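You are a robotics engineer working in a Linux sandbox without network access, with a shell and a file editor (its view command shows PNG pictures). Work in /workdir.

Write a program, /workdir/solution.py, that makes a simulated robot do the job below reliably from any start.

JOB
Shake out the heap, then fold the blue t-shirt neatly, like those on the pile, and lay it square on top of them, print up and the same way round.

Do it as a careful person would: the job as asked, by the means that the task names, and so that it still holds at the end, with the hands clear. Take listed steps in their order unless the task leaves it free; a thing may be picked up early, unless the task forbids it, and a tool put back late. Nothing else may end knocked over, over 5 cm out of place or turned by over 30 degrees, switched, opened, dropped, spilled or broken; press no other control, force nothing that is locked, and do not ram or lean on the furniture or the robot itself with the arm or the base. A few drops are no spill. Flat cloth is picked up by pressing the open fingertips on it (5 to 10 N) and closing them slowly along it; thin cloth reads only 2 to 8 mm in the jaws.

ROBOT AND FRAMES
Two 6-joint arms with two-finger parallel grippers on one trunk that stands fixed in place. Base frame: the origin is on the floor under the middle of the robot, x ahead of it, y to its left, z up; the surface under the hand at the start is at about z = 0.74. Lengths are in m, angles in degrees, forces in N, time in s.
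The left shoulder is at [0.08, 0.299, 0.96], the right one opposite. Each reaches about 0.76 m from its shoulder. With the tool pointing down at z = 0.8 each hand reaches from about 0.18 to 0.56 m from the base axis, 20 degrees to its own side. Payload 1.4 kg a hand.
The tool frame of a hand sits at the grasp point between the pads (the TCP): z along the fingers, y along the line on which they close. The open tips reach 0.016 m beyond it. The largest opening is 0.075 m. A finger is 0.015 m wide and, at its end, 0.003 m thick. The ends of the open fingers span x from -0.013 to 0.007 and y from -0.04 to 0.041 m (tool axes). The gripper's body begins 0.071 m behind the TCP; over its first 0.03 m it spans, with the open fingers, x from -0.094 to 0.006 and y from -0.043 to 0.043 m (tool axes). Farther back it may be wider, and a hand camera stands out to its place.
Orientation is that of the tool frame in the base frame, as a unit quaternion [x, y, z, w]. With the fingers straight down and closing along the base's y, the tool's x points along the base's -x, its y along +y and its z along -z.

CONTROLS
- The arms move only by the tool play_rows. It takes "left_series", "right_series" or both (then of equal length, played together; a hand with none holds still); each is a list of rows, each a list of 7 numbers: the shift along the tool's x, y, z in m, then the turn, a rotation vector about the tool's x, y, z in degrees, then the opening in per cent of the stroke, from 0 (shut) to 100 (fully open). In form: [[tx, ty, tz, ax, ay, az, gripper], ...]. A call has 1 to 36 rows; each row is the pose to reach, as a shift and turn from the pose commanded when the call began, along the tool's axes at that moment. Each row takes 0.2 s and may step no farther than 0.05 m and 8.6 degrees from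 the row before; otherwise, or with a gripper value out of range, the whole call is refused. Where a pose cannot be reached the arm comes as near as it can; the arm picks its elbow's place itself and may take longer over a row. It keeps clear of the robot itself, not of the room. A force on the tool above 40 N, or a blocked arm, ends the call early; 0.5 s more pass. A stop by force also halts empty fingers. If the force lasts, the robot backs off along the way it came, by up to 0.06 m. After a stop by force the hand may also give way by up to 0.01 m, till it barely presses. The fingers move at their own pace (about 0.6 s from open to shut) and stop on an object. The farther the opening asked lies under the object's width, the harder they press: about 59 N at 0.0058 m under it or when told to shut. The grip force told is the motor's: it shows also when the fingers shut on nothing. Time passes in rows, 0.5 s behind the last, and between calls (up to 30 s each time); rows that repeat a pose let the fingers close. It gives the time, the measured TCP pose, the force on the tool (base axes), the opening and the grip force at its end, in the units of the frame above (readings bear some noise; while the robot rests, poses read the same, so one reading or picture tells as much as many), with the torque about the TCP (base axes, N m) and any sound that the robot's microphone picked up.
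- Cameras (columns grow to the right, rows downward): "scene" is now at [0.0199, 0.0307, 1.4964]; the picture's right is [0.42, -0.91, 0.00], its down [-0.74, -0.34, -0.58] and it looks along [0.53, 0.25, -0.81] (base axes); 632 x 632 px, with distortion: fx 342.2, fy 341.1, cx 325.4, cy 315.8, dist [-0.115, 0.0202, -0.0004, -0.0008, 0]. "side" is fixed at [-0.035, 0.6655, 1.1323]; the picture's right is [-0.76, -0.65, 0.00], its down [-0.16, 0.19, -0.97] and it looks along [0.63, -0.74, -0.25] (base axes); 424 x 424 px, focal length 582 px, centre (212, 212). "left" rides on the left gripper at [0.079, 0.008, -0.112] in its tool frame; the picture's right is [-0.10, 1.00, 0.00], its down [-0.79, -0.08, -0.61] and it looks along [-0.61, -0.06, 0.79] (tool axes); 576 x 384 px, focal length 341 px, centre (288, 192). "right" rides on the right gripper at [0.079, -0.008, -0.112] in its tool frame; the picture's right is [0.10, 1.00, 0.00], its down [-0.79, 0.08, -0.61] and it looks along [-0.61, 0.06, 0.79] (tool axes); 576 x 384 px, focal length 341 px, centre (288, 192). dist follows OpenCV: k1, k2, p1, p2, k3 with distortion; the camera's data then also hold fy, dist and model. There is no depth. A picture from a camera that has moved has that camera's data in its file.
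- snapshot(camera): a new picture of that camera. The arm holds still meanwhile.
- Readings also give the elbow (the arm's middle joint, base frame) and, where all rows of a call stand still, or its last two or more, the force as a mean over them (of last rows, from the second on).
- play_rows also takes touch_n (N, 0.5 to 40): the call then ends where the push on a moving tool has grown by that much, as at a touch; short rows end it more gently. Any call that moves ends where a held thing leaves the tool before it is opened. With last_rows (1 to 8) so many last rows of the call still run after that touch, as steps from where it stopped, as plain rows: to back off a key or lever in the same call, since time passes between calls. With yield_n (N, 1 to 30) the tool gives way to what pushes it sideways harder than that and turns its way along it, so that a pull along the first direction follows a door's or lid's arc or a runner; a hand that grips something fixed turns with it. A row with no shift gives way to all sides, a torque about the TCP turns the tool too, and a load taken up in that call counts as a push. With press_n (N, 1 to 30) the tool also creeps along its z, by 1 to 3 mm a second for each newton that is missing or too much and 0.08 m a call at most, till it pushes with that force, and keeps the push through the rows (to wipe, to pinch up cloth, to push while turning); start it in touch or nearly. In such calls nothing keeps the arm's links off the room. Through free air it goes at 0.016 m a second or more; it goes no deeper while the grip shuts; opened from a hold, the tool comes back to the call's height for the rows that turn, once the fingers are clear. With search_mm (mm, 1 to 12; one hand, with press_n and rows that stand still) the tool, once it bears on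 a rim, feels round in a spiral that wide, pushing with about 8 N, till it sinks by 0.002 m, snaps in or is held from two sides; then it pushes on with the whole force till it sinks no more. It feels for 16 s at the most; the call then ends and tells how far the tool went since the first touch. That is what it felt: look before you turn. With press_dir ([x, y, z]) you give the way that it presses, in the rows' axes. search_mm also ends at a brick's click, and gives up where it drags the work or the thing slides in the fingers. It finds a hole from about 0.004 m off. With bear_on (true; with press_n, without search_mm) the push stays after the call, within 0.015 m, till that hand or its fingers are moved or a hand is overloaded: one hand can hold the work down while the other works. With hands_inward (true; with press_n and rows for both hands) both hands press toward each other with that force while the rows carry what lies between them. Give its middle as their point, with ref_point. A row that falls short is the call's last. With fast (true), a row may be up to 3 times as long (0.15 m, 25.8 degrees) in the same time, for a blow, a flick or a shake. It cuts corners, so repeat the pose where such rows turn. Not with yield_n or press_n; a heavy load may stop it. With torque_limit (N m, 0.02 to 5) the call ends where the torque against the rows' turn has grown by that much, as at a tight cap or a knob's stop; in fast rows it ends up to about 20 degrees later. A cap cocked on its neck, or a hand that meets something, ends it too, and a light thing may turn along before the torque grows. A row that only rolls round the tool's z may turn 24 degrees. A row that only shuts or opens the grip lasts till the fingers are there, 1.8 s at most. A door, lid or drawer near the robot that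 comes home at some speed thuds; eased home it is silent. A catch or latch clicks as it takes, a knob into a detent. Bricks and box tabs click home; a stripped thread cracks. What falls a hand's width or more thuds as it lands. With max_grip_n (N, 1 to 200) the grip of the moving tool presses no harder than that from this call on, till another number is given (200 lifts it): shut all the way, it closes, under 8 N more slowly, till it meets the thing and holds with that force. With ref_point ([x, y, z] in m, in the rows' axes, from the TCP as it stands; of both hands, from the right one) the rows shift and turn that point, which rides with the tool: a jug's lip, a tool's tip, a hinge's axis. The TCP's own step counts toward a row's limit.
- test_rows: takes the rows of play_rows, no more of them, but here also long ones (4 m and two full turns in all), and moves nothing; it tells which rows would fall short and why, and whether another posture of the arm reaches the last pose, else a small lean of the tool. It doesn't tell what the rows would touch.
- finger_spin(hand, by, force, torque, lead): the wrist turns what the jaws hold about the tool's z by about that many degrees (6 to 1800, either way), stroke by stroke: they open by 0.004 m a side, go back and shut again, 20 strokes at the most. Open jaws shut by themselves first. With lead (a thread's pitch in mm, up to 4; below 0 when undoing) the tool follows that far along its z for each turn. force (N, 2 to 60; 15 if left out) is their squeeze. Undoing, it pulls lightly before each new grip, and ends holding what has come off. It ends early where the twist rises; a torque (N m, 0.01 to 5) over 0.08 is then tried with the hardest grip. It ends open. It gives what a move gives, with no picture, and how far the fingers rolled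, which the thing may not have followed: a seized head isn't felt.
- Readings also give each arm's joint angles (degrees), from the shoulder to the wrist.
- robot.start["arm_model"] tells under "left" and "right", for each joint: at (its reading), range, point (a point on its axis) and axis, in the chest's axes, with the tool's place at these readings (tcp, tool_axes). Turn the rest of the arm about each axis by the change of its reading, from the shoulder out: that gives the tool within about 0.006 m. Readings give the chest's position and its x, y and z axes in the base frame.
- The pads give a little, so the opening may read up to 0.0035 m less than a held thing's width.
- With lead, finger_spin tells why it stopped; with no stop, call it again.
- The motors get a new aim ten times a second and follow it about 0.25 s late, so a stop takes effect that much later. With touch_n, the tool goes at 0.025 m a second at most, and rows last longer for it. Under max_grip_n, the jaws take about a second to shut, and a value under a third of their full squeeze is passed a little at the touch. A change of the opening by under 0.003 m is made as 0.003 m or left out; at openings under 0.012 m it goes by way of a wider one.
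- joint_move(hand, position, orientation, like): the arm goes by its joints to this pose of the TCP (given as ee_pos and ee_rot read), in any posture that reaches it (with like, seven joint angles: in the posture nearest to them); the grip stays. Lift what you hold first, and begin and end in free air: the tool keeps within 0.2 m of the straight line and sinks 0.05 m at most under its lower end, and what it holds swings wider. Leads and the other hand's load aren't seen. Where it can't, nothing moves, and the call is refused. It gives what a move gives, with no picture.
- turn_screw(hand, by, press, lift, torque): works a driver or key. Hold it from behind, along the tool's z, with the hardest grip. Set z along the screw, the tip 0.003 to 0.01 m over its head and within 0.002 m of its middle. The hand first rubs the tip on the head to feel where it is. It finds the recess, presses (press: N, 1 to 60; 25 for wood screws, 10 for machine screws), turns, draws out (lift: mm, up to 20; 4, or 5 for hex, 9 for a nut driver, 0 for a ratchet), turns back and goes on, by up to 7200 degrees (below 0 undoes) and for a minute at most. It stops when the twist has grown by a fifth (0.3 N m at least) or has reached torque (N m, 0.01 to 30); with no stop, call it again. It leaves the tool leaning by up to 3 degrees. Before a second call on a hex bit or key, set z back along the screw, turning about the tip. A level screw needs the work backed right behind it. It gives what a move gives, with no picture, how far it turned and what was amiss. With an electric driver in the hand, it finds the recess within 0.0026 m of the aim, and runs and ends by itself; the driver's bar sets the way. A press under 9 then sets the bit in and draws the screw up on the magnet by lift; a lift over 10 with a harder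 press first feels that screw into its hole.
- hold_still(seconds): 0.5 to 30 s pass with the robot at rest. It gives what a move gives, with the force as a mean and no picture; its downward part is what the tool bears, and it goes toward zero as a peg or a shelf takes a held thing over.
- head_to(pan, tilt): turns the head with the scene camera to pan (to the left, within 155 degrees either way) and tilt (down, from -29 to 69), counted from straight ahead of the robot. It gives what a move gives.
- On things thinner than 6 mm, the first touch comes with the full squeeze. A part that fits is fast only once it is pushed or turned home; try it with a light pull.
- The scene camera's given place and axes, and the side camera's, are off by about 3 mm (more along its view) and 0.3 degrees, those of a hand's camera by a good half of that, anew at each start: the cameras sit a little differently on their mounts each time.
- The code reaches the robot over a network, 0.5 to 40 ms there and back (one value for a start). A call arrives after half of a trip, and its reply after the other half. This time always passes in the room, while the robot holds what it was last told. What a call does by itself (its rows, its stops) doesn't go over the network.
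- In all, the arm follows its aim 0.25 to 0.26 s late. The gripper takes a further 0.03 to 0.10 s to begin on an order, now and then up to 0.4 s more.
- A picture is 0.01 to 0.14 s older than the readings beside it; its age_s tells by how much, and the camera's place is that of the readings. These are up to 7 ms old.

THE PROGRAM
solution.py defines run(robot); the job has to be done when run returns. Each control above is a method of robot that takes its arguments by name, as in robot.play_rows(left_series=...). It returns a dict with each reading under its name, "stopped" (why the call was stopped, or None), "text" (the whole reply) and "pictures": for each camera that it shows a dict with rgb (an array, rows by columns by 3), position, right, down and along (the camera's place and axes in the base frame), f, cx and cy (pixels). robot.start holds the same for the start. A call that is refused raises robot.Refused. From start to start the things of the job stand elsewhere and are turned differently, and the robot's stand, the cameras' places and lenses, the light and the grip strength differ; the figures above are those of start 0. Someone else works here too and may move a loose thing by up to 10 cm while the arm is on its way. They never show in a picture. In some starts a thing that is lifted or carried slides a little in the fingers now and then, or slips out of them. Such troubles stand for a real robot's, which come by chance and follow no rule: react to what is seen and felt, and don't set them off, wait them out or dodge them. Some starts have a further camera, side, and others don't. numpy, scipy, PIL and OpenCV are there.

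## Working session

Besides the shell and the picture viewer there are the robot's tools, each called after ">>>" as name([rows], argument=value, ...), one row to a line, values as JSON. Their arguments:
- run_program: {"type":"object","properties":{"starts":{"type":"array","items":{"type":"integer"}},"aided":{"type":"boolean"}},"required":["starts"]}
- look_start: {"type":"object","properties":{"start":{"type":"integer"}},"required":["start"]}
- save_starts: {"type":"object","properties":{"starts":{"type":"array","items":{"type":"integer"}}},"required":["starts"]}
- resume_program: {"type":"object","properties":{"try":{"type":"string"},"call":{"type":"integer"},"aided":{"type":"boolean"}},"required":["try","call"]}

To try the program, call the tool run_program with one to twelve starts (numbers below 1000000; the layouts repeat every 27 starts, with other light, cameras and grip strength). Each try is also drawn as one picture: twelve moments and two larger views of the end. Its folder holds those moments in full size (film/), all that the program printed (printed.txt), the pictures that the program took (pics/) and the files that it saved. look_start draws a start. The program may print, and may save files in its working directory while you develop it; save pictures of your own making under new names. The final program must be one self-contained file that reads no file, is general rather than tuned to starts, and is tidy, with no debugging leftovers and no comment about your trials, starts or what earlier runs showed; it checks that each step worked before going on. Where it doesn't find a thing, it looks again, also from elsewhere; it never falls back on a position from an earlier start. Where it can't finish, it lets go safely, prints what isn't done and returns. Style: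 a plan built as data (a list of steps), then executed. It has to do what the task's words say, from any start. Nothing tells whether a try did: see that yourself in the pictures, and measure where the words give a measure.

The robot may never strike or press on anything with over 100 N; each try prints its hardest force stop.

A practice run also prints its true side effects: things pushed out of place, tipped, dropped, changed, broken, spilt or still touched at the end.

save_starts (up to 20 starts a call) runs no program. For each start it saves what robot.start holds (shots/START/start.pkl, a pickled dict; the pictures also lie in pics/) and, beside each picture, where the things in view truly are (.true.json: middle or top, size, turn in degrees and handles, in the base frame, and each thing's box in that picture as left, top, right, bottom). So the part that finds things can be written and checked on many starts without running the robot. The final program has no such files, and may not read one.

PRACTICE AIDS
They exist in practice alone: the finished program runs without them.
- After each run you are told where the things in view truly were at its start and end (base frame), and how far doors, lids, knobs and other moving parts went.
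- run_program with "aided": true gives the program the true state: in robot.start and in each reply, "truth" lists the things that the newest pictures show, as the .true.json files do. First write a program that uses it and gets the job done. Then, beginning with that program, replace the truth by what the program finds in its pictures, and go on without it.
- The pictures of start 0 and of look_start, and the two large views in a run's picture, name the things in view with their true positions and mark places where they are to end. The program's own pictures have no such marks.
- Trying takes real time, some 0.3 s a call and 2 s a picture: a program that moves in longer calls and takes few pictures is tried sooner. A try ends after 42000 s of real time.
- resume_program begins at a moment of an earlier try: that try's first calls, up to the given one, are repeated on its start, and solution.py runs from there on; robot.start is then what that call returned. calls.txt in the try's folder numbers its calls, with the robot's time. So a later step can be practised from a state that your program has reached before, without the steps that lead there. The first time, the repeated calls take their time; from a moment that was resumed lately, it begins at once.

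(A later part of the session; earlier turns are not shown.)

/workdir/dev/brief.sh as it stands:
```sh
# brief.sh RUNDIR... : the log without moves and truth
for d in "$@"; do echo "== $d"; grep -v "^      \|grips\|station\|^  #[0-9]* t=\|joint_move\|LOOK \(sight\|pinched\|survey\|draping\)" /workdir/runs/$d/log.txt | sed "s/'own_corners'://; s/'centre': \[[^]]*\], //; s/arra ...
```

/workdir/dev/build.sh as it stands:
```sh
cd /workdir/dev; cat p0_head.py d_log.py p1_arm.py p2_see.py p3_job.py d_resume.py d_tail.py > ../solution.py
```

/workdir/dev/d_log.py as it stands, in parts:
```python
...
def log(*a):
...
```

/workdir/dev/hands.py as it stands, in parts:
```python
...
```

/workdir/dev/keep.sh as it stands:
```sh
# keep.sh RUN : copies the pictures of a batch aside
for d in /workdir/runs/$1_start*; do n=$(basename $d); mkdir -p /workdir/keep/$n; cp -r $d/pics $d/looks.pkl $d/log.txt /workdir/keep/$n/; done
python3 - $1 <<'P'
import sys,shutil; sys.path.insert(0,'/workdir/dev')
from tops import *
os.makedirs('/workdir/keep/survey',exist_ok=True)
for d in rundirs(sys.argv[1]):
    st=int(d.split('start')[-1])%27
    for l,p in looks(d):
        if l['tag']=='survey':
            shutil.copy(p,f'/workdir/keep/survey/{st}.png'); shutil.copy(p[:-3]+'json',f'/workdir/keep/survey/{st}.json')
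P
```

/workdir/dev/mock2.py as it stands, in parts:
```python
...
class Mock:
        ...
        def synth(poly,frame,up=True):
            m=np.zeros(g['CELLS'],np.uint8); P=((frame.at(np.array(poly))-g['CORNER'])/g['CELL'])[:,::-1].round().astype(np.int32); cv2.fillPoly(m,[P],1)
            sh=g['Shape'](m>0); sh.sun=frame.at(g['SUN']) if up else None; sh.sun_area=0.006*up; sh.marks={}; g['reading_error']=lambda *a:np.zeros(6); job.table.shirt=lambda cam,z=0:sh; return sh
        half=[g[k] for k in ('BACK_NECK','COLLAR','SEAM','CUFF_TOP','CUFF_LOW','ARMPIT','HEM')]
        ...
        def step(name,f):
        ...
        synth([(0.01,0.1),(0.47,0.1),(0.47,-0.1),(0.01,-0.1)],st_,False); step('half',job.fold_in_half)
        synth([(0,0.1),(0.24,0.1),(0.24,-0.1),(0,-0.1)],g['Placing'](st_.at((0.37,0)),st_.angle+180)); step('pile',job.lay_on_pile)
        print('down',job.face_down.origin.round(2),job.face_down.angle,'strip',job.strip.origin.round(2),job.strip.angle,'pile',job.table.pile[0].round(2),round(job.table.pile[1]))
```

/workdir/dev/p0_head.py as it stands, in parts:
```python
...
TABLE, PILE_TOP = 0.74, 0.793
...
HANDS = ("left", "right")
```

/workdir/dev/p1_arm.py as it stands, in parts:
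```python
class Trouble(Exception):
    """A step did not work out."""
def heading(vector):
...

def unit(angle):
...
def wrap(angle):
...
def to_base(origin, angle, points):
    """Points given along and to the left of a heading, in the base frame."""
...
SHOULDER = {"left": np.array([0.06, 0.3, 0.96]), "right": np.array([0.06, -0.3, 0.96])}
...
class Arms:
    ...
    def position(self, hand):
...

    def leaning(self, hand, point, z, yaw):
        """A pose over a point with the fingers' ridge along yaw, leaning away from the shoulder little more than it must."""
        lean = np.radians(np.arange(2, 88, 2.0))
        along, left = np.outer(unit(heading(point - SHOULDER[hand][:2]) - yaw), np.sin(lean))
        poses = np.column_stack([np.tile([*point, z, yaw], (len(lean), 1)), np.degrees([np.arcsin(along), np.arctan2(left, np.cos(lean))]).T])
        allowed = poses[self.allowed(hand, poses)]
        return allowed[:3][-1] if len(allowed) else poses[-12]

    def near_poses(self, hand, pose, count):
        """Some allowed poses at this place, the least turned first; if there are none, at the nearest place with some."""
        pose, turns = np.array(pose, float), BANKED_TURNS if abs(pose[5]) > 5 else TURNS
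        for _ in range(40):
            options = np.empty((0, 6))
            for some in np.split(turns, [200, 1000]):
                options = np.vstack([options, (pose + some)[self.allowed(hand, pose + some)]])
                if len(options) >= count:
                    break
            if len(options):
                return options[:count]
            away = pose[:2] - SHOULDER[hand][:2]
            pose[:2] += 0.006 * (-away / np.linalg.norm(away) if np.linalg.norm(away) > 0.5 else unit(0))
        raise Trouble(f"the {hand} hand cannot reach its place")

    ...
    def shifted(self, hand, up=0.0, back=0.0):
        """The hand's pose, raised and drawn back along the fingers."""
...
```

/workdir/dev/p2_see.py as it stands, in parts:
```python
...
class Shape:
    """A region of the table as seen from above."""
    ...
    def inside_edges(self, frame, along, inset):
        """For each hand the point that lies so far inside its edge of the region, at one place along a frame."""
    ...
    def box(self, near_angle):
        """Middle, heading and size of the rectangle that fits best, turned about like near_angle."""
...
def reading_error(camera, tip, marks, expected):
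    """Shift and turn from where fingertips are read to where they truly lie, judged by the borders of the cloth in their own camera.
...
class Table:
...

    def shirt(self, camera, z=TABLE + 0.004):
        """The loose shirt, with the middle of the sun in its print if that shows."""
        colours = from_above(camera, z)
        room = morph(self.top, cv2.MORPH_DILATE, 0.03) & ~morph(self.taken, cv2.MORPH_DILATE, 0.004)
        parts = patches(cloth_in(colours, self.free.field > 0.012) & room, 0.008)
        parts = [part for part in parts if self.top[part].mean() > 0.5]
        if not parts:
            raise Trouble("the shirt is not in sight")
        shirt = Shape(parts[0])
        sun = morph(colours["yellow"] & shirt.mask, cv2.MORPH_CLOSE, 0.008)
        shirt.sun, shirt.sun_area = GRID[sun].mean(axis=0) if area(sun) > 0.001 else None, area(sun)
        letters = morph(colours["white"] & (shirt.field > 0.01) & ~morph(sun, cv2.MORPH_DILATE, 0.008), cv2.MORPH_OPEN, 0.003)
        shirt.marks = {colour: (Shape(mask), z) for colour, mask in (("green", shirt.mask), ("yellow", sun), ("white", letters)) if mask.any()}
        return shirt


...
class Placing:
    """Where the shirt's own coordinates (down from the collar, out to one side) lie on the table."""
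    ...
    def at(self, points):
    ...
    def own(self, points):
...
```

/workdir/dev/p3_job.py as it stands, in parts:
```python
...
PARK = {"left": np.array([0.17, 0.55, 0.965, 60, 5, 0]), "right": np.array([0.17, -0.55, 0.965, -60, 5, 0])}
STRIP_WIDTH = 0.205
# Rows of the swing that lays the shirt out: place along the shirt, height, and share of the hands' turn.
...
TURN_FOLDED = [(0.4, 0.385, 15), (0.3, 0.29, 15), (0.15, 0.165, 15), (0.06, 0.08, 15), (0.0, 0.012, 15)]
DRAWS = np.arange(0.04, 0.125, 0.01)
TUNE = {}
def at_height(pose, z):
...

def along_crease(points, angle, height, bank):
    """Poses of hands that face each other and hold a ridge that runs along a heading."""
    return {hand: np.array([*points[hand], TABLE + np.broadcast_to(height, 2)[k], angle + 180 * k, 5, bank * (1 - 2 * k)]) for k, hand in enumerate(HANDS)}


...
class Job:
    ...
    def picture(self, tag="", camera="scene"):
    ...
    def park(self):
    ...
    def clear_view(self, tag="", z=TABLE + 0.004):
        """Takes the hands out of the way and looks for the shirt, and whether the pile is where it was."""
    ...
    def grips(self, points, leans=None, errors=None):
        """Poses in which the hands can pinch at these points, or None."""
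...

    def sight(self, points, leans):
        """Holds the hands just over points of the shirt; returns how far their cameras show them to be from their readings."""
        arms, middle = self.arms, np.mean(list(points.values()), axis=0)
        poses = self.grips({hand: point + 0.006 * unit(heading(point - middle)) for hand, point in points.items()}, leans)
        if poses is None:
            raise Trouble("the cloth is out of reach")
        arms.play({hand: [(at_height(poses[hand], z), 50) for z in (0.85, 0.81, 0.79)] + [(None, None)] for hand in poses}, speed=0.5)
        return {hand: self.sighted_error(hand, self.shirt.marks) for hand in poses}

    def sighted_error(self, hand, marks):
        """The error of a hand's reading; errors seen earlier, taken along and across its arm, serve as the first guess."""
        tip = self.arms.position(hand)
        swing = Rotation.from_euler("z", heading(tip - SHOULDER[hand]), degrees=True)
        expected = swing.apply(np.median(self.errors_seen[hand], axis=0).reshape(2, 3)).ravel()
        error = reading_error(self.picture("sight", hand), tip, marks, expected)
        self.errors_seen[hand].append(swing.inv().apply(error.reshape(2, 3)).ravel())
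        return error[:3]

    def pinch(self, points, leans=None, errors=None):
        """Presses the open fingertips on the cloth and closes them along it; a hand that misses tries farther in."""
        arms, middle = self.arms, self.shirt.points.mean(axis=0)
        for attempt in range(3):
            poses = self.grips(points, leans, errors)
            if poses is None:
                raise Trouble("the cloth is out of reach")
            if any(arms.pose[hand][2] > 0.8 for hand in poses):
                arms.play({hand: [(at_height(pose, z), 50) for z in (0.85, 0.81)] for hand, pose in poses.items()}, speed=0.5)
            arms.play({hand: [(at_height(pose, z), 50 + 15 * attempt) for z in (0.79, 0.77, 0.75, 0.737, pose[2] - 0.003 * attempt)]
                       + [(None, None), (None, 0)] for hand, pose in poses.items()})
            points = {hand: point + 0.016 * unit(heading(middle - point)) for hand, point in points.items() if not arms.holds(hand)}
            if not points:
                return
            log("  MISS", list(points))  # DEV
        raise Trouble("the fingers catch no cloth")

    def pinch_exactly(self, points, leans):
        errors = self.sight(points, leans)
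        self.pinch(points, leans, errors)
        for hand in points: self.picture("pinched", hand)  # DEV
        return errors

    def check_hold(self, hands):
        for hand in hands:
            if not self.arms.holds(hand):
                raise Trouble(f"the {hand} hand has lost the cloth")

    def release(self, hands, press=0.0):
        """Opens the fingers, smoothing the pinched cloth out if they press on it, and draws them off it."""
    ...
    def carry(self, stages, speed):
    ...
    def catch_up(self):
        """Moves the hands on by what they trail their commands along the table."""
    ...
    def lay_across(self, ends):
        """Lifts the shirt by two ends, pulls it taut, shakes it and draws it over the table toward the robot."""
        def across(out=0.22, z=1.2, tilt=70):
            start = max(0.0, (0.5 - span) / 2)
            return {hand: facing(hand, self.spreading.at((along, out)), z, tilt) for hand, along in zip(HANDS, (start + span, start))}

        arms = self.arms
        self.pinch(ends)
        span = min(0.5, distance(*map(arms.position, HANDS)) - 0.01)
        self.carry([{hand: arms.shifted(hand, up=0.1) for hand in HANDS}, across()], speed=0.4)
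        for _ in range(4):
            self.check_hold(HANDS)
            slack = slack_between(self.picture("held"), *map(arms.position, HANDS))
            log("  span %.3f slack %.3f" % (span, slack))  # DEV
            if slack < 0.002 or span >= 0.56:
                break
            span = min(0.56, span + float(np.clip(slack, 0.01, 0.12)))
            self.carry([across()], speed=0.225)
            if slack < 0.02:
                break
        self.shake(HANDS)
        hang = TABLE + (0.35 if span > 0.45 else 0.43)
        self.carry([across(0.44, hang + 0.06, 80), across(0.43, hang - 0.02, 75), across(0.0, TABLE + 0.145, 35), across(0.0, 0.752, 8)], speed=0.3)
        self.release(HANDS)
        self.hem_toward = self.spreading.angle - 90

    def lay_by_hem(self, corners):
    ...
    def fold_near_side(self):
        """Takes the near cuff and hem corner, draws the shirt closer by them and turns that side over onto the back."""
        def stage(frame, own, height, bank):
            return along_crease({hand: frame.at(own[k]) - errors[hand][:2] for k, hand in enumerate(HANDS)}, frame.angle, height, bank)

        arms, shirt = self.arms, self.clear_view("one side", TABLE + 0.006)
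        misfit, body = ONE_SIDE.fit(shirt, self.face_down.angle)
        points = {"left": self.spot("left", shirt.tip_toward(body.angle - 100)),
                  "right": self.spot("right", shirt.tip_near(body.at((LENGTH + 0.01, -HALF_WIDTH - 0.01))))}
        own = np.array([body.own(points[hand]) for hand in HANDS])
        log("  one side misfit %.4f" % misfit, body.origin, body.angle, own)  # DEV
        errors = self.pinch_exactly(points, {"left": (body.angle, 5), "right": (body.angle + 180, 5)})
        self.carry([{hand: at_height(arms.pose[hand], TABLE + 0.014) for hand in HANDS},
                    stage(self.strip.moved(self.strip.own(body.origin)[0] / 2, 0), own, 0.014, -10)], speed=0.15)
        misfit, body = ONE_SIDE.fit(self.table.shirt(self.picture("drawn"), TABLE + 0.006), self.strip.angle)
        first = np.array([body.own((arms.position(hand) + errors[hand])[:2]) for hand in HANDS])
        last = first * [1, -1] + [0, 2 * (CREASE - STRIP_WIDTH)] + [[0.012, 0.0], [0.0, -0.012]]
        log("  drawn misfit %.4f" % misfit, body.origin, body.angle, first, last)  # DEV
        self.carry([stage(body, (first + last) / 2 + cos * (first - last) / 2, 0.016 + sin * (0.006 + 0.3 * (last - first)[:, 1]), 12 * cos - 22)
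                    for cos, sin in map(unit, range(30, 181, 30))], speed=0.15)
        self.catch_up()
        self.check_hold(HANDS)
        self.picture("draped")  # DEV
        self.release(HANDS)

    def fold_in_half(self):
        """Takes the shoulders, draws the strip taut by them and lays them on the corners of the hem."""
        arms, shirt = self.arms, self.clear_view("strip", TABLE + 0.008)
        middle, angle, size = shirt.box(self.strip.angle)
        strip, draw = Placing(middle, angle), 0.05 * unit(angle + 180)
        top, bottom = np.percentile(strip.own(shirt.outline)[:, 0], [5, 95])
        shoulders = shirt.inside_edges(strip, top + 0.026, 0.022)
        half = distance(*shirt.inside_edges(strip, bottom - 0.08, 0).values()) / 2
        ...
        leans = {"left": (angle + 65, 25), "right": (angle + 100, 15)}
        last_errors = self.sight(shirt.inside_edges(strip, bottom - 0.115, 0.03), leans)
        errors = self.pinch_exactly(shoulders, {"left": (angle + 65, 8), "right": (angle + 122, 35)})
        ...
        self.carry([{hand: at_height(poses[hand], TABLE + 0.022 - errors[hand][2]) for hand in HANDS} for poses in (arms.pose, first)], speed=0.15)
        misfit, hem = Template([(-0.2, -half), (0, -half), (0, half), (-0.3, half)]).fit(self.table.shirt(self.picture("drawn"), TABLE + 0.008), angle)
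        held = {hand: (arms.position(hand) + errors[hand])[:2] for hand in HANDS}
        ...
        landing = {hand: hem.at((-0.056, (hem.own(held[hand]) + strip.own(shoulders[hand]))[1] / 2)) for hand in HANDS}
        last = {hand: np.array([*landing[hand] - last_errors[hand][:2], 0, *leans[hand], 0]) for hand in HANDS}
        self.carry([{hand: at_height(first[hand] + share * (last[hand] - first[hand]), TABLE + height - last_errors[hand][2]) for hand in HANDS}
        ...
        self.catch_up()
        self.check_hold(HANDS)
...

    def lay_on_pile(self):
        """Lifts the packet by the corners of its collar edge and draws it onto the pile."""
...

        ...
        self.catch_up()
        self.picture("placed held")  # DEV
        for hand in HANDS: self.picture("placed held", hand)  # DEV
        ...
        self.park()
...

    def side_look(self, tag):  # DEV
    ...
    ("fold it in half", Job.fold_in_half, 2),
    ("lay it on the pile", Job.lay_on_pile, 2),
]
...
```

View /workdir/tmp/a.jpg

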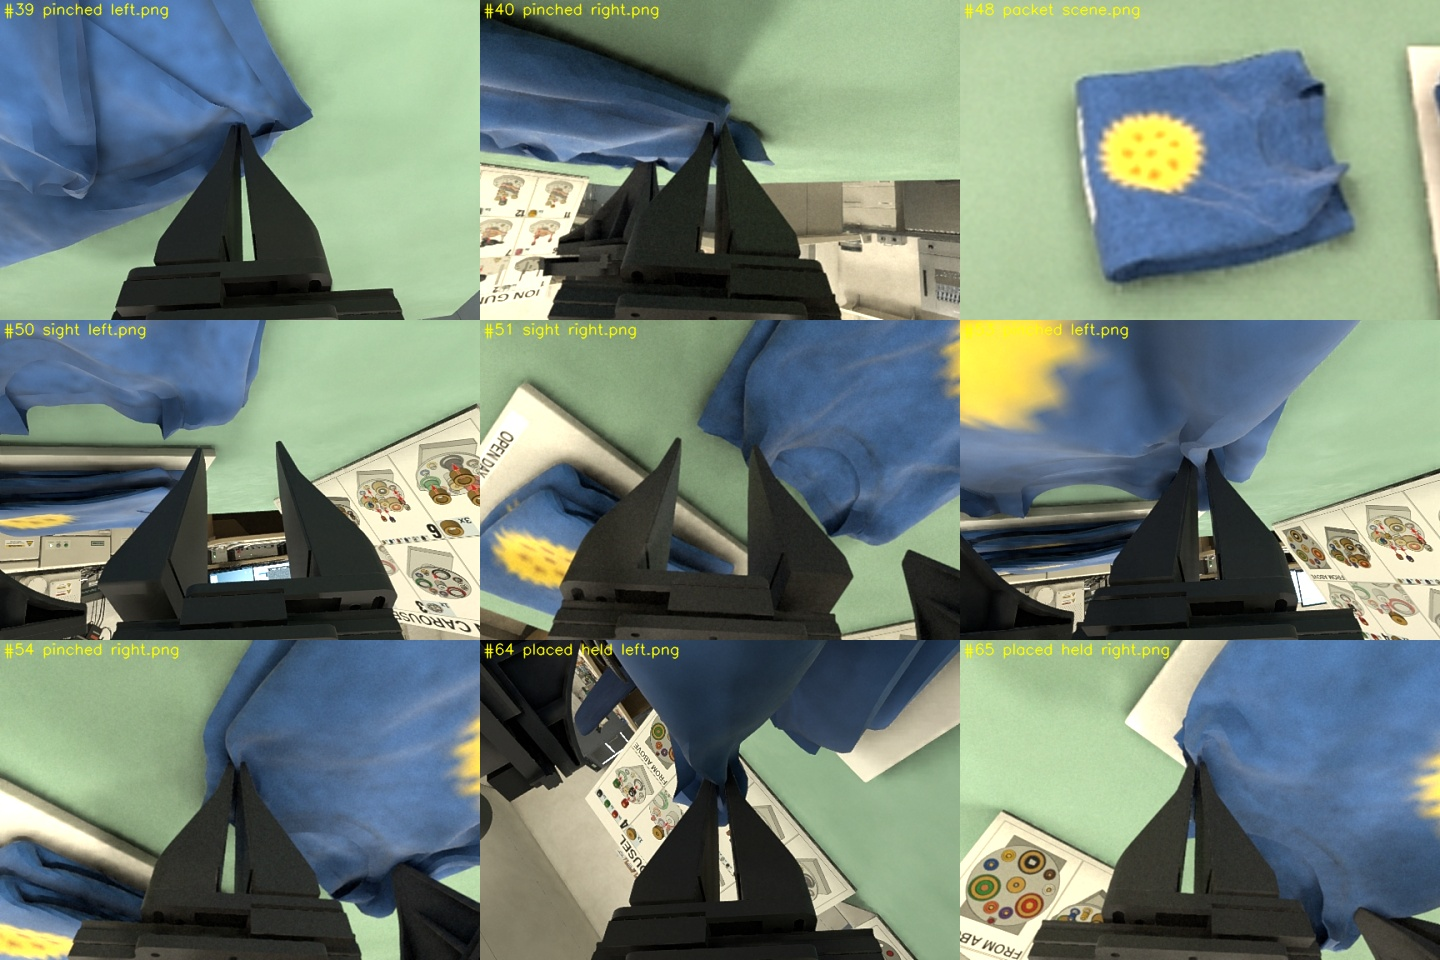

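```bash
cd /workdir && cp dev/p3_job.py dev/p3_022_old.py && python3 - <<'E'
p='dev/p1_arm.py'; s=open(p).read()
a=s.index('    def leaning(self'); b=s.index('    def near_poses')
s=s[:a]+'''    def tilted(self, hand, point, z, yaw, bank):
        """A pose over a point that tilts little more than it must, with the bank nearest to the wished one that allows it."""
        for some_bank in sorted(range(-80, 81, 5), key=lambda other: abs(other - bank)):
            poses = np.array([[*point, z, yaw, tilt, some_bank] for tilt in range(0, 48, 2)], float)
            allowed = poses[self.allowed(hand, poses)]
            if len(allowed):
                return allowed[:3][-1]
        return np.array([*point, z, yaw, 40, math.copysign(60, wrap(heading(point - SHOULDER[hand][:2]) - yaw))])

'''+s[b:]
open(p,'w').write(s)

p='dev/p2_see.py'; s=open(p).read()
s=s.replace('''    def shirt(self, camera, z=TABLE + 0.004):
        """The loose shirt, with the middle of the sun in its print if that shows."""''','''    def shirt(self, camera, z=TABLE + 0.004, behind_arms=False):
        """The loose shirt, with the middle of the sun in its print if that shows."""''')
s=s.replace('''& room, 0.008)
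''','''& room, 0.002 if behind_arms else 0.008)
''')
s=s.replace('''shirt = Shape(parts[0])''','''shirt = Shape(np.any(parts, axis=0) if behind_arms else parts[0])''')
open(p,'w').write(s)

p='dev/p3_job.py'; s=open(p).read()
s=s.replace('''self.picture("drawn"), TABLE + 0.006)''','''self.picture("drawn"), TABLE + 0.006, True)''').replace('''self.picture("drawn"), TABLE + 0.008)''','''self.picture("drawn"), TABLE + 0.008, True)''')
s=s.replace("[[0.012, 0.0], [0.0, -0.012]]","[[0.008, -0.02], [0.0, -0.012]]")
a=s.index('    def sight('); b=s.index('    def sighted_error')
s=s[:a]+'''    def sight(self, poses, z=0.79):
        """Holds the hands over these poses; returns how far their cameras show them to be from their readings."""
        if poses is None:
            raise Trouble("the cloth is out of reach")
        self.arms.play({hand: [(at_height(poses[hand], z + up), 50) for up in (0.06, 0.02, 0)] + [(None, None)] for hand in poses}, speed=0.5)
        return {hand: self.sighted_error(hand, self.shirt.marks) for hand in poses}

    def expected_error(self, hand, point):
        """Shift and turn by which a hand's reading is likely to be off over a point, from the errors seen so far."""
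        return arm_swing(hand, point).apply(np.median(self.errors_seen[hand], axis=0).reshape(2, 3)).ravel()

'''+s[b:]
a=s.index('    def sighted_error'); b=s.index('    def pinch(self')
s=s[:a]+'''    def sighted_error(self, hand, marks):
        tip = self.arms.position(hand)
        error = reading_error(self.picture("sight", hand), tip, marks, self.expected_error(hand, tip))
        self.errors_seen[hand].append(arm_swing(hand, tip).inv().apply(error.reshape(2, 3)).ravel())
        return error[:3]

'''+s[b:]
s=s.replace('''def along_crease(''','''def arm_swing(hand, point):
    return Rotation.from_euler("z", heading(point[:2] - SHOULDER[hand][:2]), degrees=True)


def along_crease(''')
s=s.replace('''        errors = self.sight(points, leans)
''','''        errors = self.sight(self.grips(points, leans))
''')
s=s.replace('''last_errors = self.sight(shirt.inside_edges(strip, bottom - 0.115, 0.03), leans)''','''last_errors = self.sight(self.grips(shirt.inside_edges(strip, bottom - 0.115, 0.03), leans))''')
s=s.replace('''0, *leans[hand], 0]) for hand in HANDS}''','''0, *leans[hand], bank]) for hand, bank in zip(HANDS, (0, 30))}''')
s=s.replace('''        self.picture("draped")  # DEV
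        self.release(HANDS, press=0.008)

    def lay_on_pile''','''        self.picture("draped")  # DEV
        self.release(HANDS)

    def lay_on_pile''')
s=s.replace('''    def check_hold(self''','''    def scoop(self, edges, yaws):
        """Slides each hand's lower finger along the table to a point on an edge that runs along yaw, and grips all layers there."""
        def pose(hand, inward, height, error):
            place = edges[hand] + inward * unit(yaws[hand] - 90 * SIDE[hand]) - error[:2]
            return arms.tilted(hand, place, TABLE + height - 0.6 * error[2], yaws[hand], -SCOOP_BANK * SIDE[hand])

        def play(rows):
            arms.play({hand: [(pose(hand, inward, height, errors[hand]), opening) for inward, height, opening in rows] for hand in edges})

        arms = self.arms
        errors = self.sight({hand: pose(hand, 0, 0.07, np.zeros(3)) for hand in edges}, 0.81)
        play(SCOOP[:4])  # DEV
        for hand in edges: self.picture("pinched", hand)  # DEV
        play(SCOOP[4:7])  # DEV
        for hand in edges: self.picture("pinched", hand)  # DEV
        play(SCOOP[7:])
        for hand in edges: self.picture("pinched", hand)  # DEV
        self.check_hold(edges)
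        return errors

    def slip_out(self, hands):
        """Opens the fingers that scooped an edge and draws them out to the side."""
        arms = self.arms
        arms.play({hand: [(arms.pose[hand] + [*(out * unit(arms.pose[hand][3] + 90 * SIDE[hand])), up, 0, 0, 0], opening)
                          for out, up, opening in ((-0.004, 0.008, None), (-0.004, 0.012, 45), (0.015, 0.012, None), (0.045, 0.014, None), (0.06, 0.05, None))]
                   for hand in hands})

    def check_hold(self''')
s=s.replace('''DRAWS = np''','''# Rows that take an edge: way in from the edge and height, both of the point between the fingertips, and opening.
SCOOP = [(-0.004, 0.05, 60), (-0.004, 0.03, 60), (-0.004, 0.015, 60), (-0.004, 0.007, 60), (0.012, 0.009, 60), (0.03, 0.009, 60), (0.03, 0.006, 60),
         (0.03, 0.0, 45), (0.028, -0.006, 25), (0.026, -0.008, 0), (0.026, -0.008, 0)]
SCOOP_BANK, SIDE = 45, {"left": 1, "right": -1}
DRAWS = np''')
a=s.index('    def lay_on_pile'); b=s.index('        self.picture("placed held")')
s=s[:a]+'''    def packet(self, near_angle):
        """Where the folded shirt lies, and its size."""
        middle, angle, size = self.clear_view("packet", TABLE + 0.012).box(near_angle)
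        log("  packet", middle, angle, size)  # DEV
        return Placing(middle, angle), size

    def turn_packet(self):
        """Draws the folded shirt round by a corner of its fold till the collar points away."""
        arms, (packet, size) = self.arms, self.packet(self.strip.angle)
        self.scoop({"left": packet.at((-size[0] / 2, size[1] / 2 - 0.035))}, {"left": packet.angle + 90})
        start, pivot = arms.pose["left"], packet.at((-0.02, -0.115))
        self.carry([{"left": arms.tilted("left", to_base(pivot, turn, start[:2] - pivot), TABLE + 0.02, start[3] + turn, 0.4 * turn - SCOOP_BANK)}
                    for turn in np.linspace(0, PACKET_HEADING - packet.angle, 5)], speed=0.15)
        self.picture("draped")  # DEV
        self.slip_out(["left"])

    def lay_on_pile(self):
        """Lifts the folded shirt by its sides, next to the collar, and draws it onto the pile."""
        def stage(centre, towards, z):
            points = {hand: to_base(centre, towards, held[hand] - [along, 0]) for hand in HANDS}
            errors = {hand: self.expected_error(hand, points[hand]) for hand in HANDS}
            return {hand: arms.tilted(hand, points[hand] - errors[hand][:2], z - errors[hand][2], towards, -SCOOP_BANK * SIDE[hand]) for hand in HANDS}

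        arms, (packet, size) = self.arms, self.packet(PACKET_HEADING)
        along, angle = size[0] / 2 - 0.04, packet.angle
        errors = self.scoop(self.shirt.inside_edges(packet, along, 0), {hand: angle for hand in HANDS})
        held = {hand: packet.own((arms.position(hand) + errors[hand])[:2]) for hand in HANDS}
        log("  held", held, along)  # DEV
        (pile, collar), hang, start = self.table.pile, size[0] / 2 + along, packet.at((along, 0))
        end = to_base(pile, collar, (along - 0.003, 0))
        before, high = end - (hang + 0.02) * unit(collar), PILE_TOP + hang + 0.035
        self.carry([{hand: arms.shifted(hand, up=0.05) for hand in HANDS}, stage(start - 0.06 * unit(angle), angle, TABLE + 0.15),
                    stage(start - 0.12 * unit(angle), angle, high)], speed=0.2)
        self.picture("hanging")  # DEV
        self.side_look("hanging")  # DEV
        start -= 0.12 * unit(angle)
        self.carry([stage(start + share * (before - start), angle + share * (collar - angle), high) for share in (0.33, 0.67, 1)], speed=0.2)
        self.check_hold(HANDS)
        self.picture("hanging")  # DEV
        self.side_look("hanging")  # DEV
        self.carry([stage(before + u * (end - before), collar, PILE_TOP + 0.018 + (hang - 0.01) * (1 - u**1.4))
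                    for u in np.linspace(0, 1, 7)], speed=0.18)
        self.catch_up()
'''+s[b:]
s=s.replace('''        self.release(HANDS)
        self.park()
        self.picture("final")''','''        self.slip_out(HANDS)
        self.park()
        self.picture("final")''')
s=s.replace('''    ("lay it on the pile"''','''    ("turn it round", Job.turn_packet, 2),
    ("lay it on the pile"''')
s=s.replace("STRIP_WIDTH = 0.205","STRIP_WIDTH, PACKET_HEADING = 0.205, -15")
open(p,'w').write(s)
p='dev/mock2.py'; s=open(p).read()
s=s.replace("lambda cam,z=0:sh","lambda cam,z=0,b=0:sh")
s=s.replace("""g['Placing'](st_.at((0.37,0)),st_.angle+180)); step('pile',job.lay_on_pile)""","""g['Placing'](st_.at((0.42,0)),st_.angle+180)); step('turn',job.turn_packet)
        pv=st_.at((0.28,-0.115)); tn=g['PACKET_HEADING']-st_.angle
        synth([(0,0.1),(0.24,0.1),(0.24,-0.1),(0,-0.1)],g['Placing'](g['to_base'](pv,tn,st_.at((0.42,0))-pv),st_.angle+180+tn)); step('pile',job.lay_on_pile)""")
open(p,'w').write(s)
E
sh dev/build.sh; python3 dev/mock2.py 0,2,3,4,8 | sed 's/ cpu[0-9.]*//g; s/survey ok 2s d0 a[0-9] g35 |//; s/ g35//g'; python3 dev/mock2.py 0 >/dev/null; sed -n '/STEP turn/,$p' tmp/mock/log.txt | grep -v LOOK | cut -c1-60
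```

```text
0  0 far ok 16s d0 a70 | 0 near ok 16s d0 a53 | 0 half ok 17s d0 a15 g33 | 0 turn ok 13s d0 a0 | 0 pile ok 22s d0 a6 | down [0.49 0.35] -76.0 strip [0.41 0.33] -76.0 pile [ 0.49 -0.31] 4
2  2 far ok 13s d0 a46 | 2 near ok 16s d0 a38 | 2 half ok 17s d0 a15 g33 | 2 turn ok 13s d0 a0 | 2 pile ok 22s d0 a12 | down [0.46 0.34] -76.0 strip [0.41 0.33] -76.0 pile [ 0.43 -0.32] -23
3  3 far ok 16s d0 a70 | 3 near ok 16s d0 a54 | 3 half ok 17s d0 a15 | 3 turn ok 13s d0 a0 | 3 pile ok 22s d0 a6 | down [0.48 0.36] -74.0 strip [0.4  0.34] -74.0 pile [ 0.48 -0.27] 11
4  4 far ok 14s d0 a52 | 4 near ok 16s d0 a32 | 4 half ok 17s d0 a15 | 4 turn ok 13s d0 a0 | 4 pile ok 22s d0 a8 | down [0.47 0.33] -80.0 strip [0.42 0.32] -80.0 pile [ 0.39 -0.33] 0
8  8 far ok 15s d12 a69 | 8 near ok 18s d6 a60 | 8 half ok 17s d0 a12 | 8 turn ok 13s d0 a6 | 8 pile ok 25s d30 a34 | down [0.43 0.41] -68.0 strip [0.36 0.38] -68.0 pile [ 0.7  -0.13] 34
STEP turn
  #47 t=53.6 real=1 rows=8
      l [0.17  0.55  0.965] y60 t5 b0 err=[0 0 0] F=[1 0 0] 
      r [ 0.17  -0.55   0.965] y-60 t5 b0 err=[0 0 0] F=[0 1
      TEXT ['']
  packet [0.484 0.037] -76.0 [0.244 0.203]
  #49 t=56.0 real=2 rows=9
      l [0.519 0.172 0.81 ] y14 t4 b-45 err=[0 0 0] F=[1 0 0
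      TEXT ['']
  #51 t=57.4 real=2 rows=4
      l [0.518 0.176 0.747] y14 t4 b-45 err=[0 0 0] F=[1 0 0
      TEXT ['']
  #53 t=58.6 real=2 rows=3
      l [0.526 0.143 0.746] y14 t4 b-45 err=[0 0 0] F=[1 0 0
      TEXT ['']
  #55 t=60.0 real=2 rows=4
      l [0.525 0.147 0.732] y14 t4 b-45 err=[0 0 0] F=[1 0 0
      TEXT ['']
  #57 t=62.6 real=2 rows=10
      l [0.341 0.224 0.76 ] y75 t4 b-20 err=[0 0 0] F=[1 0 0
      TEXT ['']
  #59 t=64.2 real=2 rows=5
      l [0.283 0.239 0.81 ] y75 t4 b-20 err=[0 0 0] F=[1 0 0
      TEXT ['']
STEP pile
  #60 t=65.8 real=2 rows=5
      l [0.17  0.55  0.965] y60 t5 b0 err=[0 0 0] F=[1 0 0] 
      TEXT ['']
  packet [0.418 0.134] -15.0 [0.243 0.204]
  #62 t=68.4 real=2 rows=10
      l [0.523 0.211 0.81 ] y-15 t12 b-45 err=[0 0 0] F=[1 0
      r [0.471 0.015 0.81 ] y-15 t4 b45 err=[0 0 0] F=[0 1 0
      TEXT ['']
  #65 t=69.8 real=2 rows=4
      l [0.524 0.215 0.747] y-15 t12 b-45 err=[0 0 0] F=[1 0
      r [0.47  0.011 0.747] y-15 t4 b45 err=[0 0 0] F=[0 1 0
      TEXT ['']
  #68 t=71.0 real=2 rows=3
      l [0.515 0.182 0.746] y-15 t10 b-45 err=[0 0 0] F=[1 0
      r [0.478 0.044 0.746] y-15 t4 b45 err=[0 0 0] F=[0 1 0
      TEXT ['']
  #71 t=72.4 real=2 rows=4
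      l [0.516 0.186 0.732] y-15 t10 b-45 err=[0 0 0] F=[1 0
      r [0.477 0.04  0.732] y-15 t4 b45 err=[0 0 0] F=[0 1 0
      TEXT ['']
  held {'left': array([0.082, 0.075]), 'right': array([ 0.08
  #74 t=75.0 real=2 rows=10
      l [0.4   0.217 1.031] y-15 t22 b-45 err=[0 0 0] F=[1 0
      r [0.362 0.071 1.031] y-15 t4 b45 err=[0 0 0] F=[0 1 0
      TEXT ['']
  #76 t=78.0 real=2 rows=12
      l [ 0.342 -0.245  1.031] y4 t10 b-45 err=[0 0 0] F=[1 
      r [ 0.353 -0.395  1.031] y4 t40 b45 err=[0 0 0] F=[0 1
      TEXT ['']
  #78 t=81.2 real=2 rows=13
      l [ 0.564 -0.228  0.811] y4 t40 b-45 err=[0 0 0] F=[1 
      r [ 0.576 -0.378  0.811] y4 t30 b45 err=[0 0 0] F=[0 1
      TEXT ['']
  #79 t=82.0 real=2 rows=1
      l [ 0.564 -0.228  0.811] y4 t40 b-45 err=[0 0 0] F=[1 
      r [ 0.576 -0.378  0.811] y4 t30 b45 err=[0 0 0] F=[0 1
      TEXT ['']
  #83 t=83.6 real=2 rows=5
      l [ 0.56  -0.168  0.861] y4 t40 b-45 err=[0 0 0] F=[1 
      r [ 0.58  -0.438  0.861] y-2 t30 b45 err=[0 0 0] F=[0 
      TEXT ['']
  #84 t=86.0 real=2 rows=9
      l [0.17  0.55  0.965] y60 t5 b0 err=[0 0 0] F=[1 0 0] 
      r [ 0.17  -0.55   0.965] y-60 t5 b0 err=[0 0 0] F=[0 1
      TEXT ['']
```

>>> resume_program(try="017_start0", call=50, aided=true)

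```text
start 0: the program ran to its end; ended at 193 s after 88 calls; force stops 0; side effects: none; picture: runs/023_start0/film.png
truly, at the start (base frame, m): blue t-shirt middle [0.52, 0.261, 0.775], its own corners (two of the hem, then the upper outer ends) [[0.525, 0.341, 0.742], [0.543, 0.266, 0.741], [0.422, 0.244, 0.741], [0.593, 0.322, 0.743]], the middle of its top edge [0.467, 0.17, 0.741], 17% lying open; folded blue t-shirt middle [0.491, -0.302, 0.783], turned -86.0 degrees; folded blue t-shirt middle [0.485, -0.297, 0.762], turned -89.0 degrees
truly, at the end (base frame, m): blue t-shirt middle [0.469, -0.305, 0.817], its own corners (two of the hem, then the upper outer ends) [[0.451, -0.363, 0.795], [0.592, -0.334, 0.796], [0.48, -0.314, 0.815], [0.433, -0.259, 0.813]], the middle of its top edge [0.532, -0.204, 0.795], 22% lying open; folded blue t-shirt middle [0.491, -0.297, 0.783], turned -84.0 degrees; shirt board middle [0.481, -0.301, 0.746], turned -87.0 degrees; folded blue t-shirt middle [0.484, -0.293, 0.762], turned -87.0 degrees
```

```bash
cd /workdir; sh dev/keep.sh 023; S=400 C=4 python3 dev/all.py 023 "strip,packet,hanging:side,placed held,final,final:side" 0; sh dev/brief.sh 023_start0 | sed -n '/STEP fold it in half/,$p'
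```

```text
STEP fold it in half t 133.2
  #31 LOOK strip {z: 0.777  0.542 -0.127 0.749 0.441 -0.137 0.767 0.438 0.213 0.768 0.367 0.224 0.746 o: 0.52 neck: 0.421 0.328 0.742}
  strip 0.466 0.094 -76.5 0.477 0.212 -0.2360 0.2361 {left: 0.498 0.318 right: 0.354 0.283} 0.1029
  located  5. -0.  0.  1.3  2.8 -0.2 cost 34 291
  located   6. -15.  -9. -1.1  4.5 -2.5 cost 10 315
  located  4.  1. -6.  0.9  0.5 -0.6 cost 20 201
  located  11. -11. -18. -4.   1.8 -1.9 cost 12 98
  #42 LOOK drawn {z: 0.775  0.526 -0.083 0.749 0.437 -0.087 0.775 0.421 0.269 0.768 0.352 0.277 0.745 o: 0.52 neck: 0.41 0.373 0.75}
  hem misfit 0.0033  0.506 -0.088 -76.5 -0.446  0.084 -0.425 -0.069 -0.21   0.084 -0.21  -0.065
  #45 LOOK draped {z: 0.813  0.522 -0.084 0.748 0.441 -0.078 0.774 0.467 0.008 0.745 0.427 -0.022 0.754 o: 0.26 neck: 0.509 -0.009 0.789}
STEP turn it round t 156.5
  #48 LOOK packet {z: 0.803  0.522 -0.086 0.748 0.441 -0.083 0.769 0.468 0.008 0.745 0.428 -0.022 0.759 o: 0.26 neck: 0.502 0.003 0.762}
  packet 0.481 0.019 -82.5 0.225 0.226
  located  10.   0. -20. -0.6  0.8 -1.8 cost 37 131 56
  #58 LOOK draped {z: 0.793  0.529 0.123 0.748 0.493 0.049 0.766 0.419 0.115 0.745 0.431 0.066 0.76 o: 0.26 neck: 0.524 0.119 0.754}
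STEP lay it on the pile t 170.2
  #61 LOOK packet {z: 0.788  0.528 0.124 0.748 0.492 0.051 0.766 0.418 0.116 0.745 0.431 0.067 0.76 o: 0.26 neck: 0.524 0.121 0.754}
  packet 0.415 0.13  -10.0 0.239 0.215
  located   3.  -6. -13.  4.1  0.4 -2.2 cost 34 157 0
  located  11.   5. -16. -3.8  4.5 -3.5 cost 27 178 0
  held {left: 0.081 0.081 right:  0.079 -0.072} 0.0793
  #75 LOOK hanging {z: 1.033  0.437 0.06 0.786 0.386 0.079 1.014 0.382 0.123 0.9 0.401 0.182 0.863 o: 0.16 neck: 0.444 0.212 0.957}
  #76 LOOK hanging {z: 1.033  0.437 0.06 0.785 0.386 0.079 1.014 0.381 0.122 0.9 0.399 0.18 0.863 o: 0.16 neck: 0.443 0.212 0.957}
  #78 LOOK hanging {z: 1.045  0.419 -0.381 0.796 0.398 -0.358 1.02 0.357 -0.329 0.903 0.348 -0.27 0.878 o: 0.15 neck: 0.392 -0.253 0.972}
  #79 LOOK hanging {z: 1.044  0.419 -0.381 0.796 0.398 -0.357 1.02 0.357 -0.328 0.904 0.347 -0.269 0.877 o: 0.15 neck: 0.391 -0.252 0.971}
  #82 LOOK placed held {z: 0.868  0.45 -0.367 0.795 0.592 -0.344 0.797 0.482 -0.318 0.815 0.438 -0.261 0.814 o: 0.21 neck: 0.537 -0.21 0.795}
  #83 LOOK placed held {z: 0.868  0.45 -0.367 0.795 0.592 -0.344 0.797 0.482 -0.318 0.814 0.438 -0.261 0.814 o: 0.21 neck: 0.538 -0.209 0.795}
  #84 LOOK placed held {z: 0.868  0.45 -0.367 0.795 0.592 -0.344 0.797 0.482 -0.318 0.814 0.439 -0.261 0.814 o: 0.21 neck: 0.538 -0.209 0.795}
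  #87 LOOK final {z: 0.867  0.451 -0.363 0.795 0.592 -0.334 0.796 0.48 -0.314 0.815 0.433 -0.259 0.813 o: 0.22 neck: 0.532 -0.204 0.795}
  #88 LOOK final {z: 0.867  0.451 -0.363 0.795 0.592 -0.334 0.796 0.48 -0.314 0.815 0.433 -0.259 0.813 o: 0.22 neck: 0.532 -0.204 0.795}
END 192.6
```

View /workdir/tmp/a.jpg

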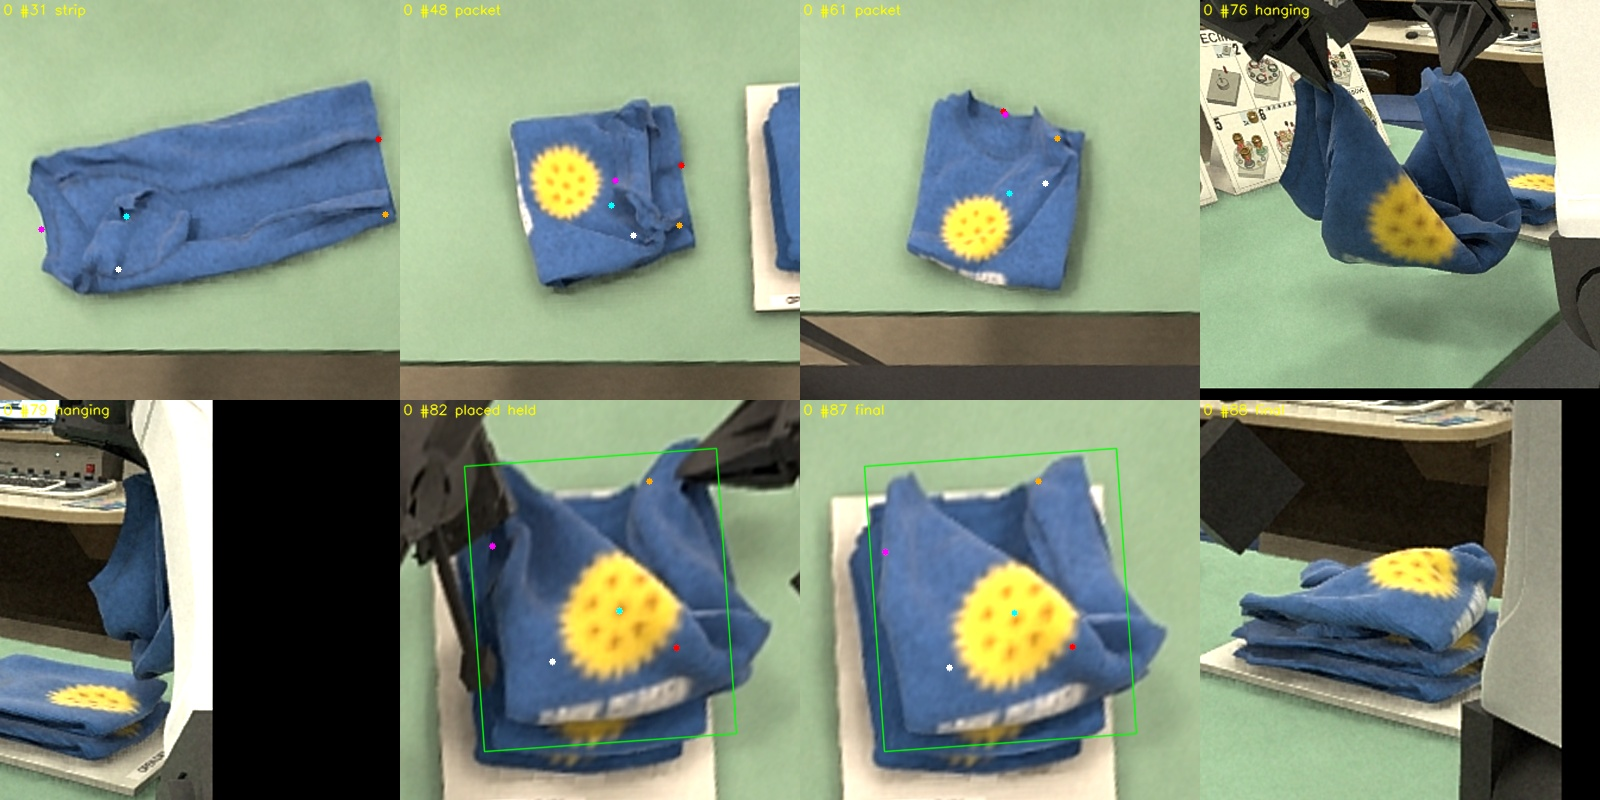

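```bash
cd /workdir && sed -n '/STEP turn/,$p' runs/023_start0/log.txt | grep -A2 "^  #[0-9]* t=" | grep -v "^--\|LOOK" | cut -c1-110 | head -42; python3 dev/hands.py 023_start0 52 54 56 66 69 72 67 70 73
```

```text
  #47 t=158.8 real=375 rows=8
      l [0.17  0.55  0.965] y60 t5 b0 err=[-9 -3 -2] F=[-2 -6 -3] w=37.8
      r [ 0.17  -0.55   0.965] y-60 t5 b0 err=[ 3  1 -2] F=[-2  6 -4] w=37.8
  #49 t=161.4 real=377 rows=9
      l [0.544 0.141 0.81 ] y8 t4 b-45 err=[ 4 -2 11] F=[ 1 -1  3] w=37.8
  #51 t=162.8 real=381 rows=4
      l [0.533 0.145 0.759] y8 t4 b-45 err=[ 4 -3 12] F=[ 2 -1  1] w=44.9
  #53 t=164.0 real=391 rows=3
      l [0.538 0.111 0.758] y8 t4 b-45 err=[-2  2  8] F=[-8  0  3] w=44.9
  #55 t=165.3 real=404 rows=4
      l [0.537 0.115 0.744] y8 t4 b-45 err=[ 1 -2 15] F=[-8  0  5] w=7.3
  #57 t=168.6 real=443 rows=13
      l [0.347 0.218 0.76 ] y75 t4 b-20 err=[ 6 -3  1] F=[ 4  1 -3] w=7.0
  #59 t=170.2 real=458 rows=5
      l [0.289 0.234 0.81 ] y75 t4 b-20 err=[14 -3  5] F=[ 0 -3  1] w=34.1
STEP lay it on the pile t 170.2
  #60 t=171.8 real=460 rows=5
      l [0.17  0.55  0.965] y60 t5 b0 err=[ 9  5 -1] F=[ 0 -1 -2] w=37.0
  #62 t=174.5 real=462 rows=10
      l [0.512 0.222 0.81 ] y-10 t8 b-45 err=[ 3  2 10] F=[2 0 1] w=37.0
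      r [0.476 0.017 0.81 ] y-10 t4 b45 err=[ 4 -3 10] F=[0 0 2] w=37.8
  #65 t=176.0 real=465 rows=4
      l [0.509 0.232 0.755] y-10 t6 b-45 err=[-5 -1  9] F=[-11  -2   4] w=44.9
      r [0.464 0.008 0.757] y-10 t4 b45 err=[ 3  2 11] F=[0 1 3] w=44.9
  #68 t=177.2 real=471 rows=3
      l [0.504 0.198 0.754] y-10 t4 b-45 err=[ 2 24  9] F=[2 8 4] w=45.1
      r [0.47  0.042 0.756] y-10 t4 b45 err=[-2 -1 10] F=[-7 -4  3] w=44.9
  #71 t=178.7 real=486 rows=4
      l [0.504 0.202 0.74 ] y-10 t4 b-45 err=[ 2 -1 14] F=[-1  0  4] w=3.3
      r [0.47  0.038 0.742] y-10 t4 b45 err=[ 0  2 14] F=[-5 -2  4] w=3.3
  #74 t=181.4 real=510 rows=10
      l [0.386 0.215 1.027] y-10 t18 b-45 err=[ 6  2 -4] F=[6 1 1] w=3.3
      r [0.356 0.077 1.035] y-10 t4 b45 err=[ 2 -1 -9] F=[-1 -1 -4] w=3.3
  #77 t=184.5 real=533 rows=12
      l [ 0.341 -0.236  1.027] y4 t6 b-45 err=[-4 -1  9] F=[-7  8 -5] w=3.3
      r [ 0.362 -0.382  1.035] y4 t38 b45 err=[-5  0 -6] F=[-1  3 -2] w=3.3
  #80 t=187.7 real=564 rows=13
      l [ 0.559 -0.221  0.811] y4 t36 b-45 err=[-18   0  -5] F=[-12  10   1] w=3.3
      r [ 0.579 -0.364  0.819] y4 t28 b45 err=[-13  -1   2] F=[-11   6   0] w=3.3
  #81 t=188.4 real=572 rows=1
      l [ 0.577 -0.221  0.811] y4 t36 b-51 err=[-8  3  2] F=[-11  11   2] w=3.3
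      r [ 0.592 -0.363  0.819] y4 t28 b45 err=[-1 -5  7] F=[-12   5   1] w=3.3
```

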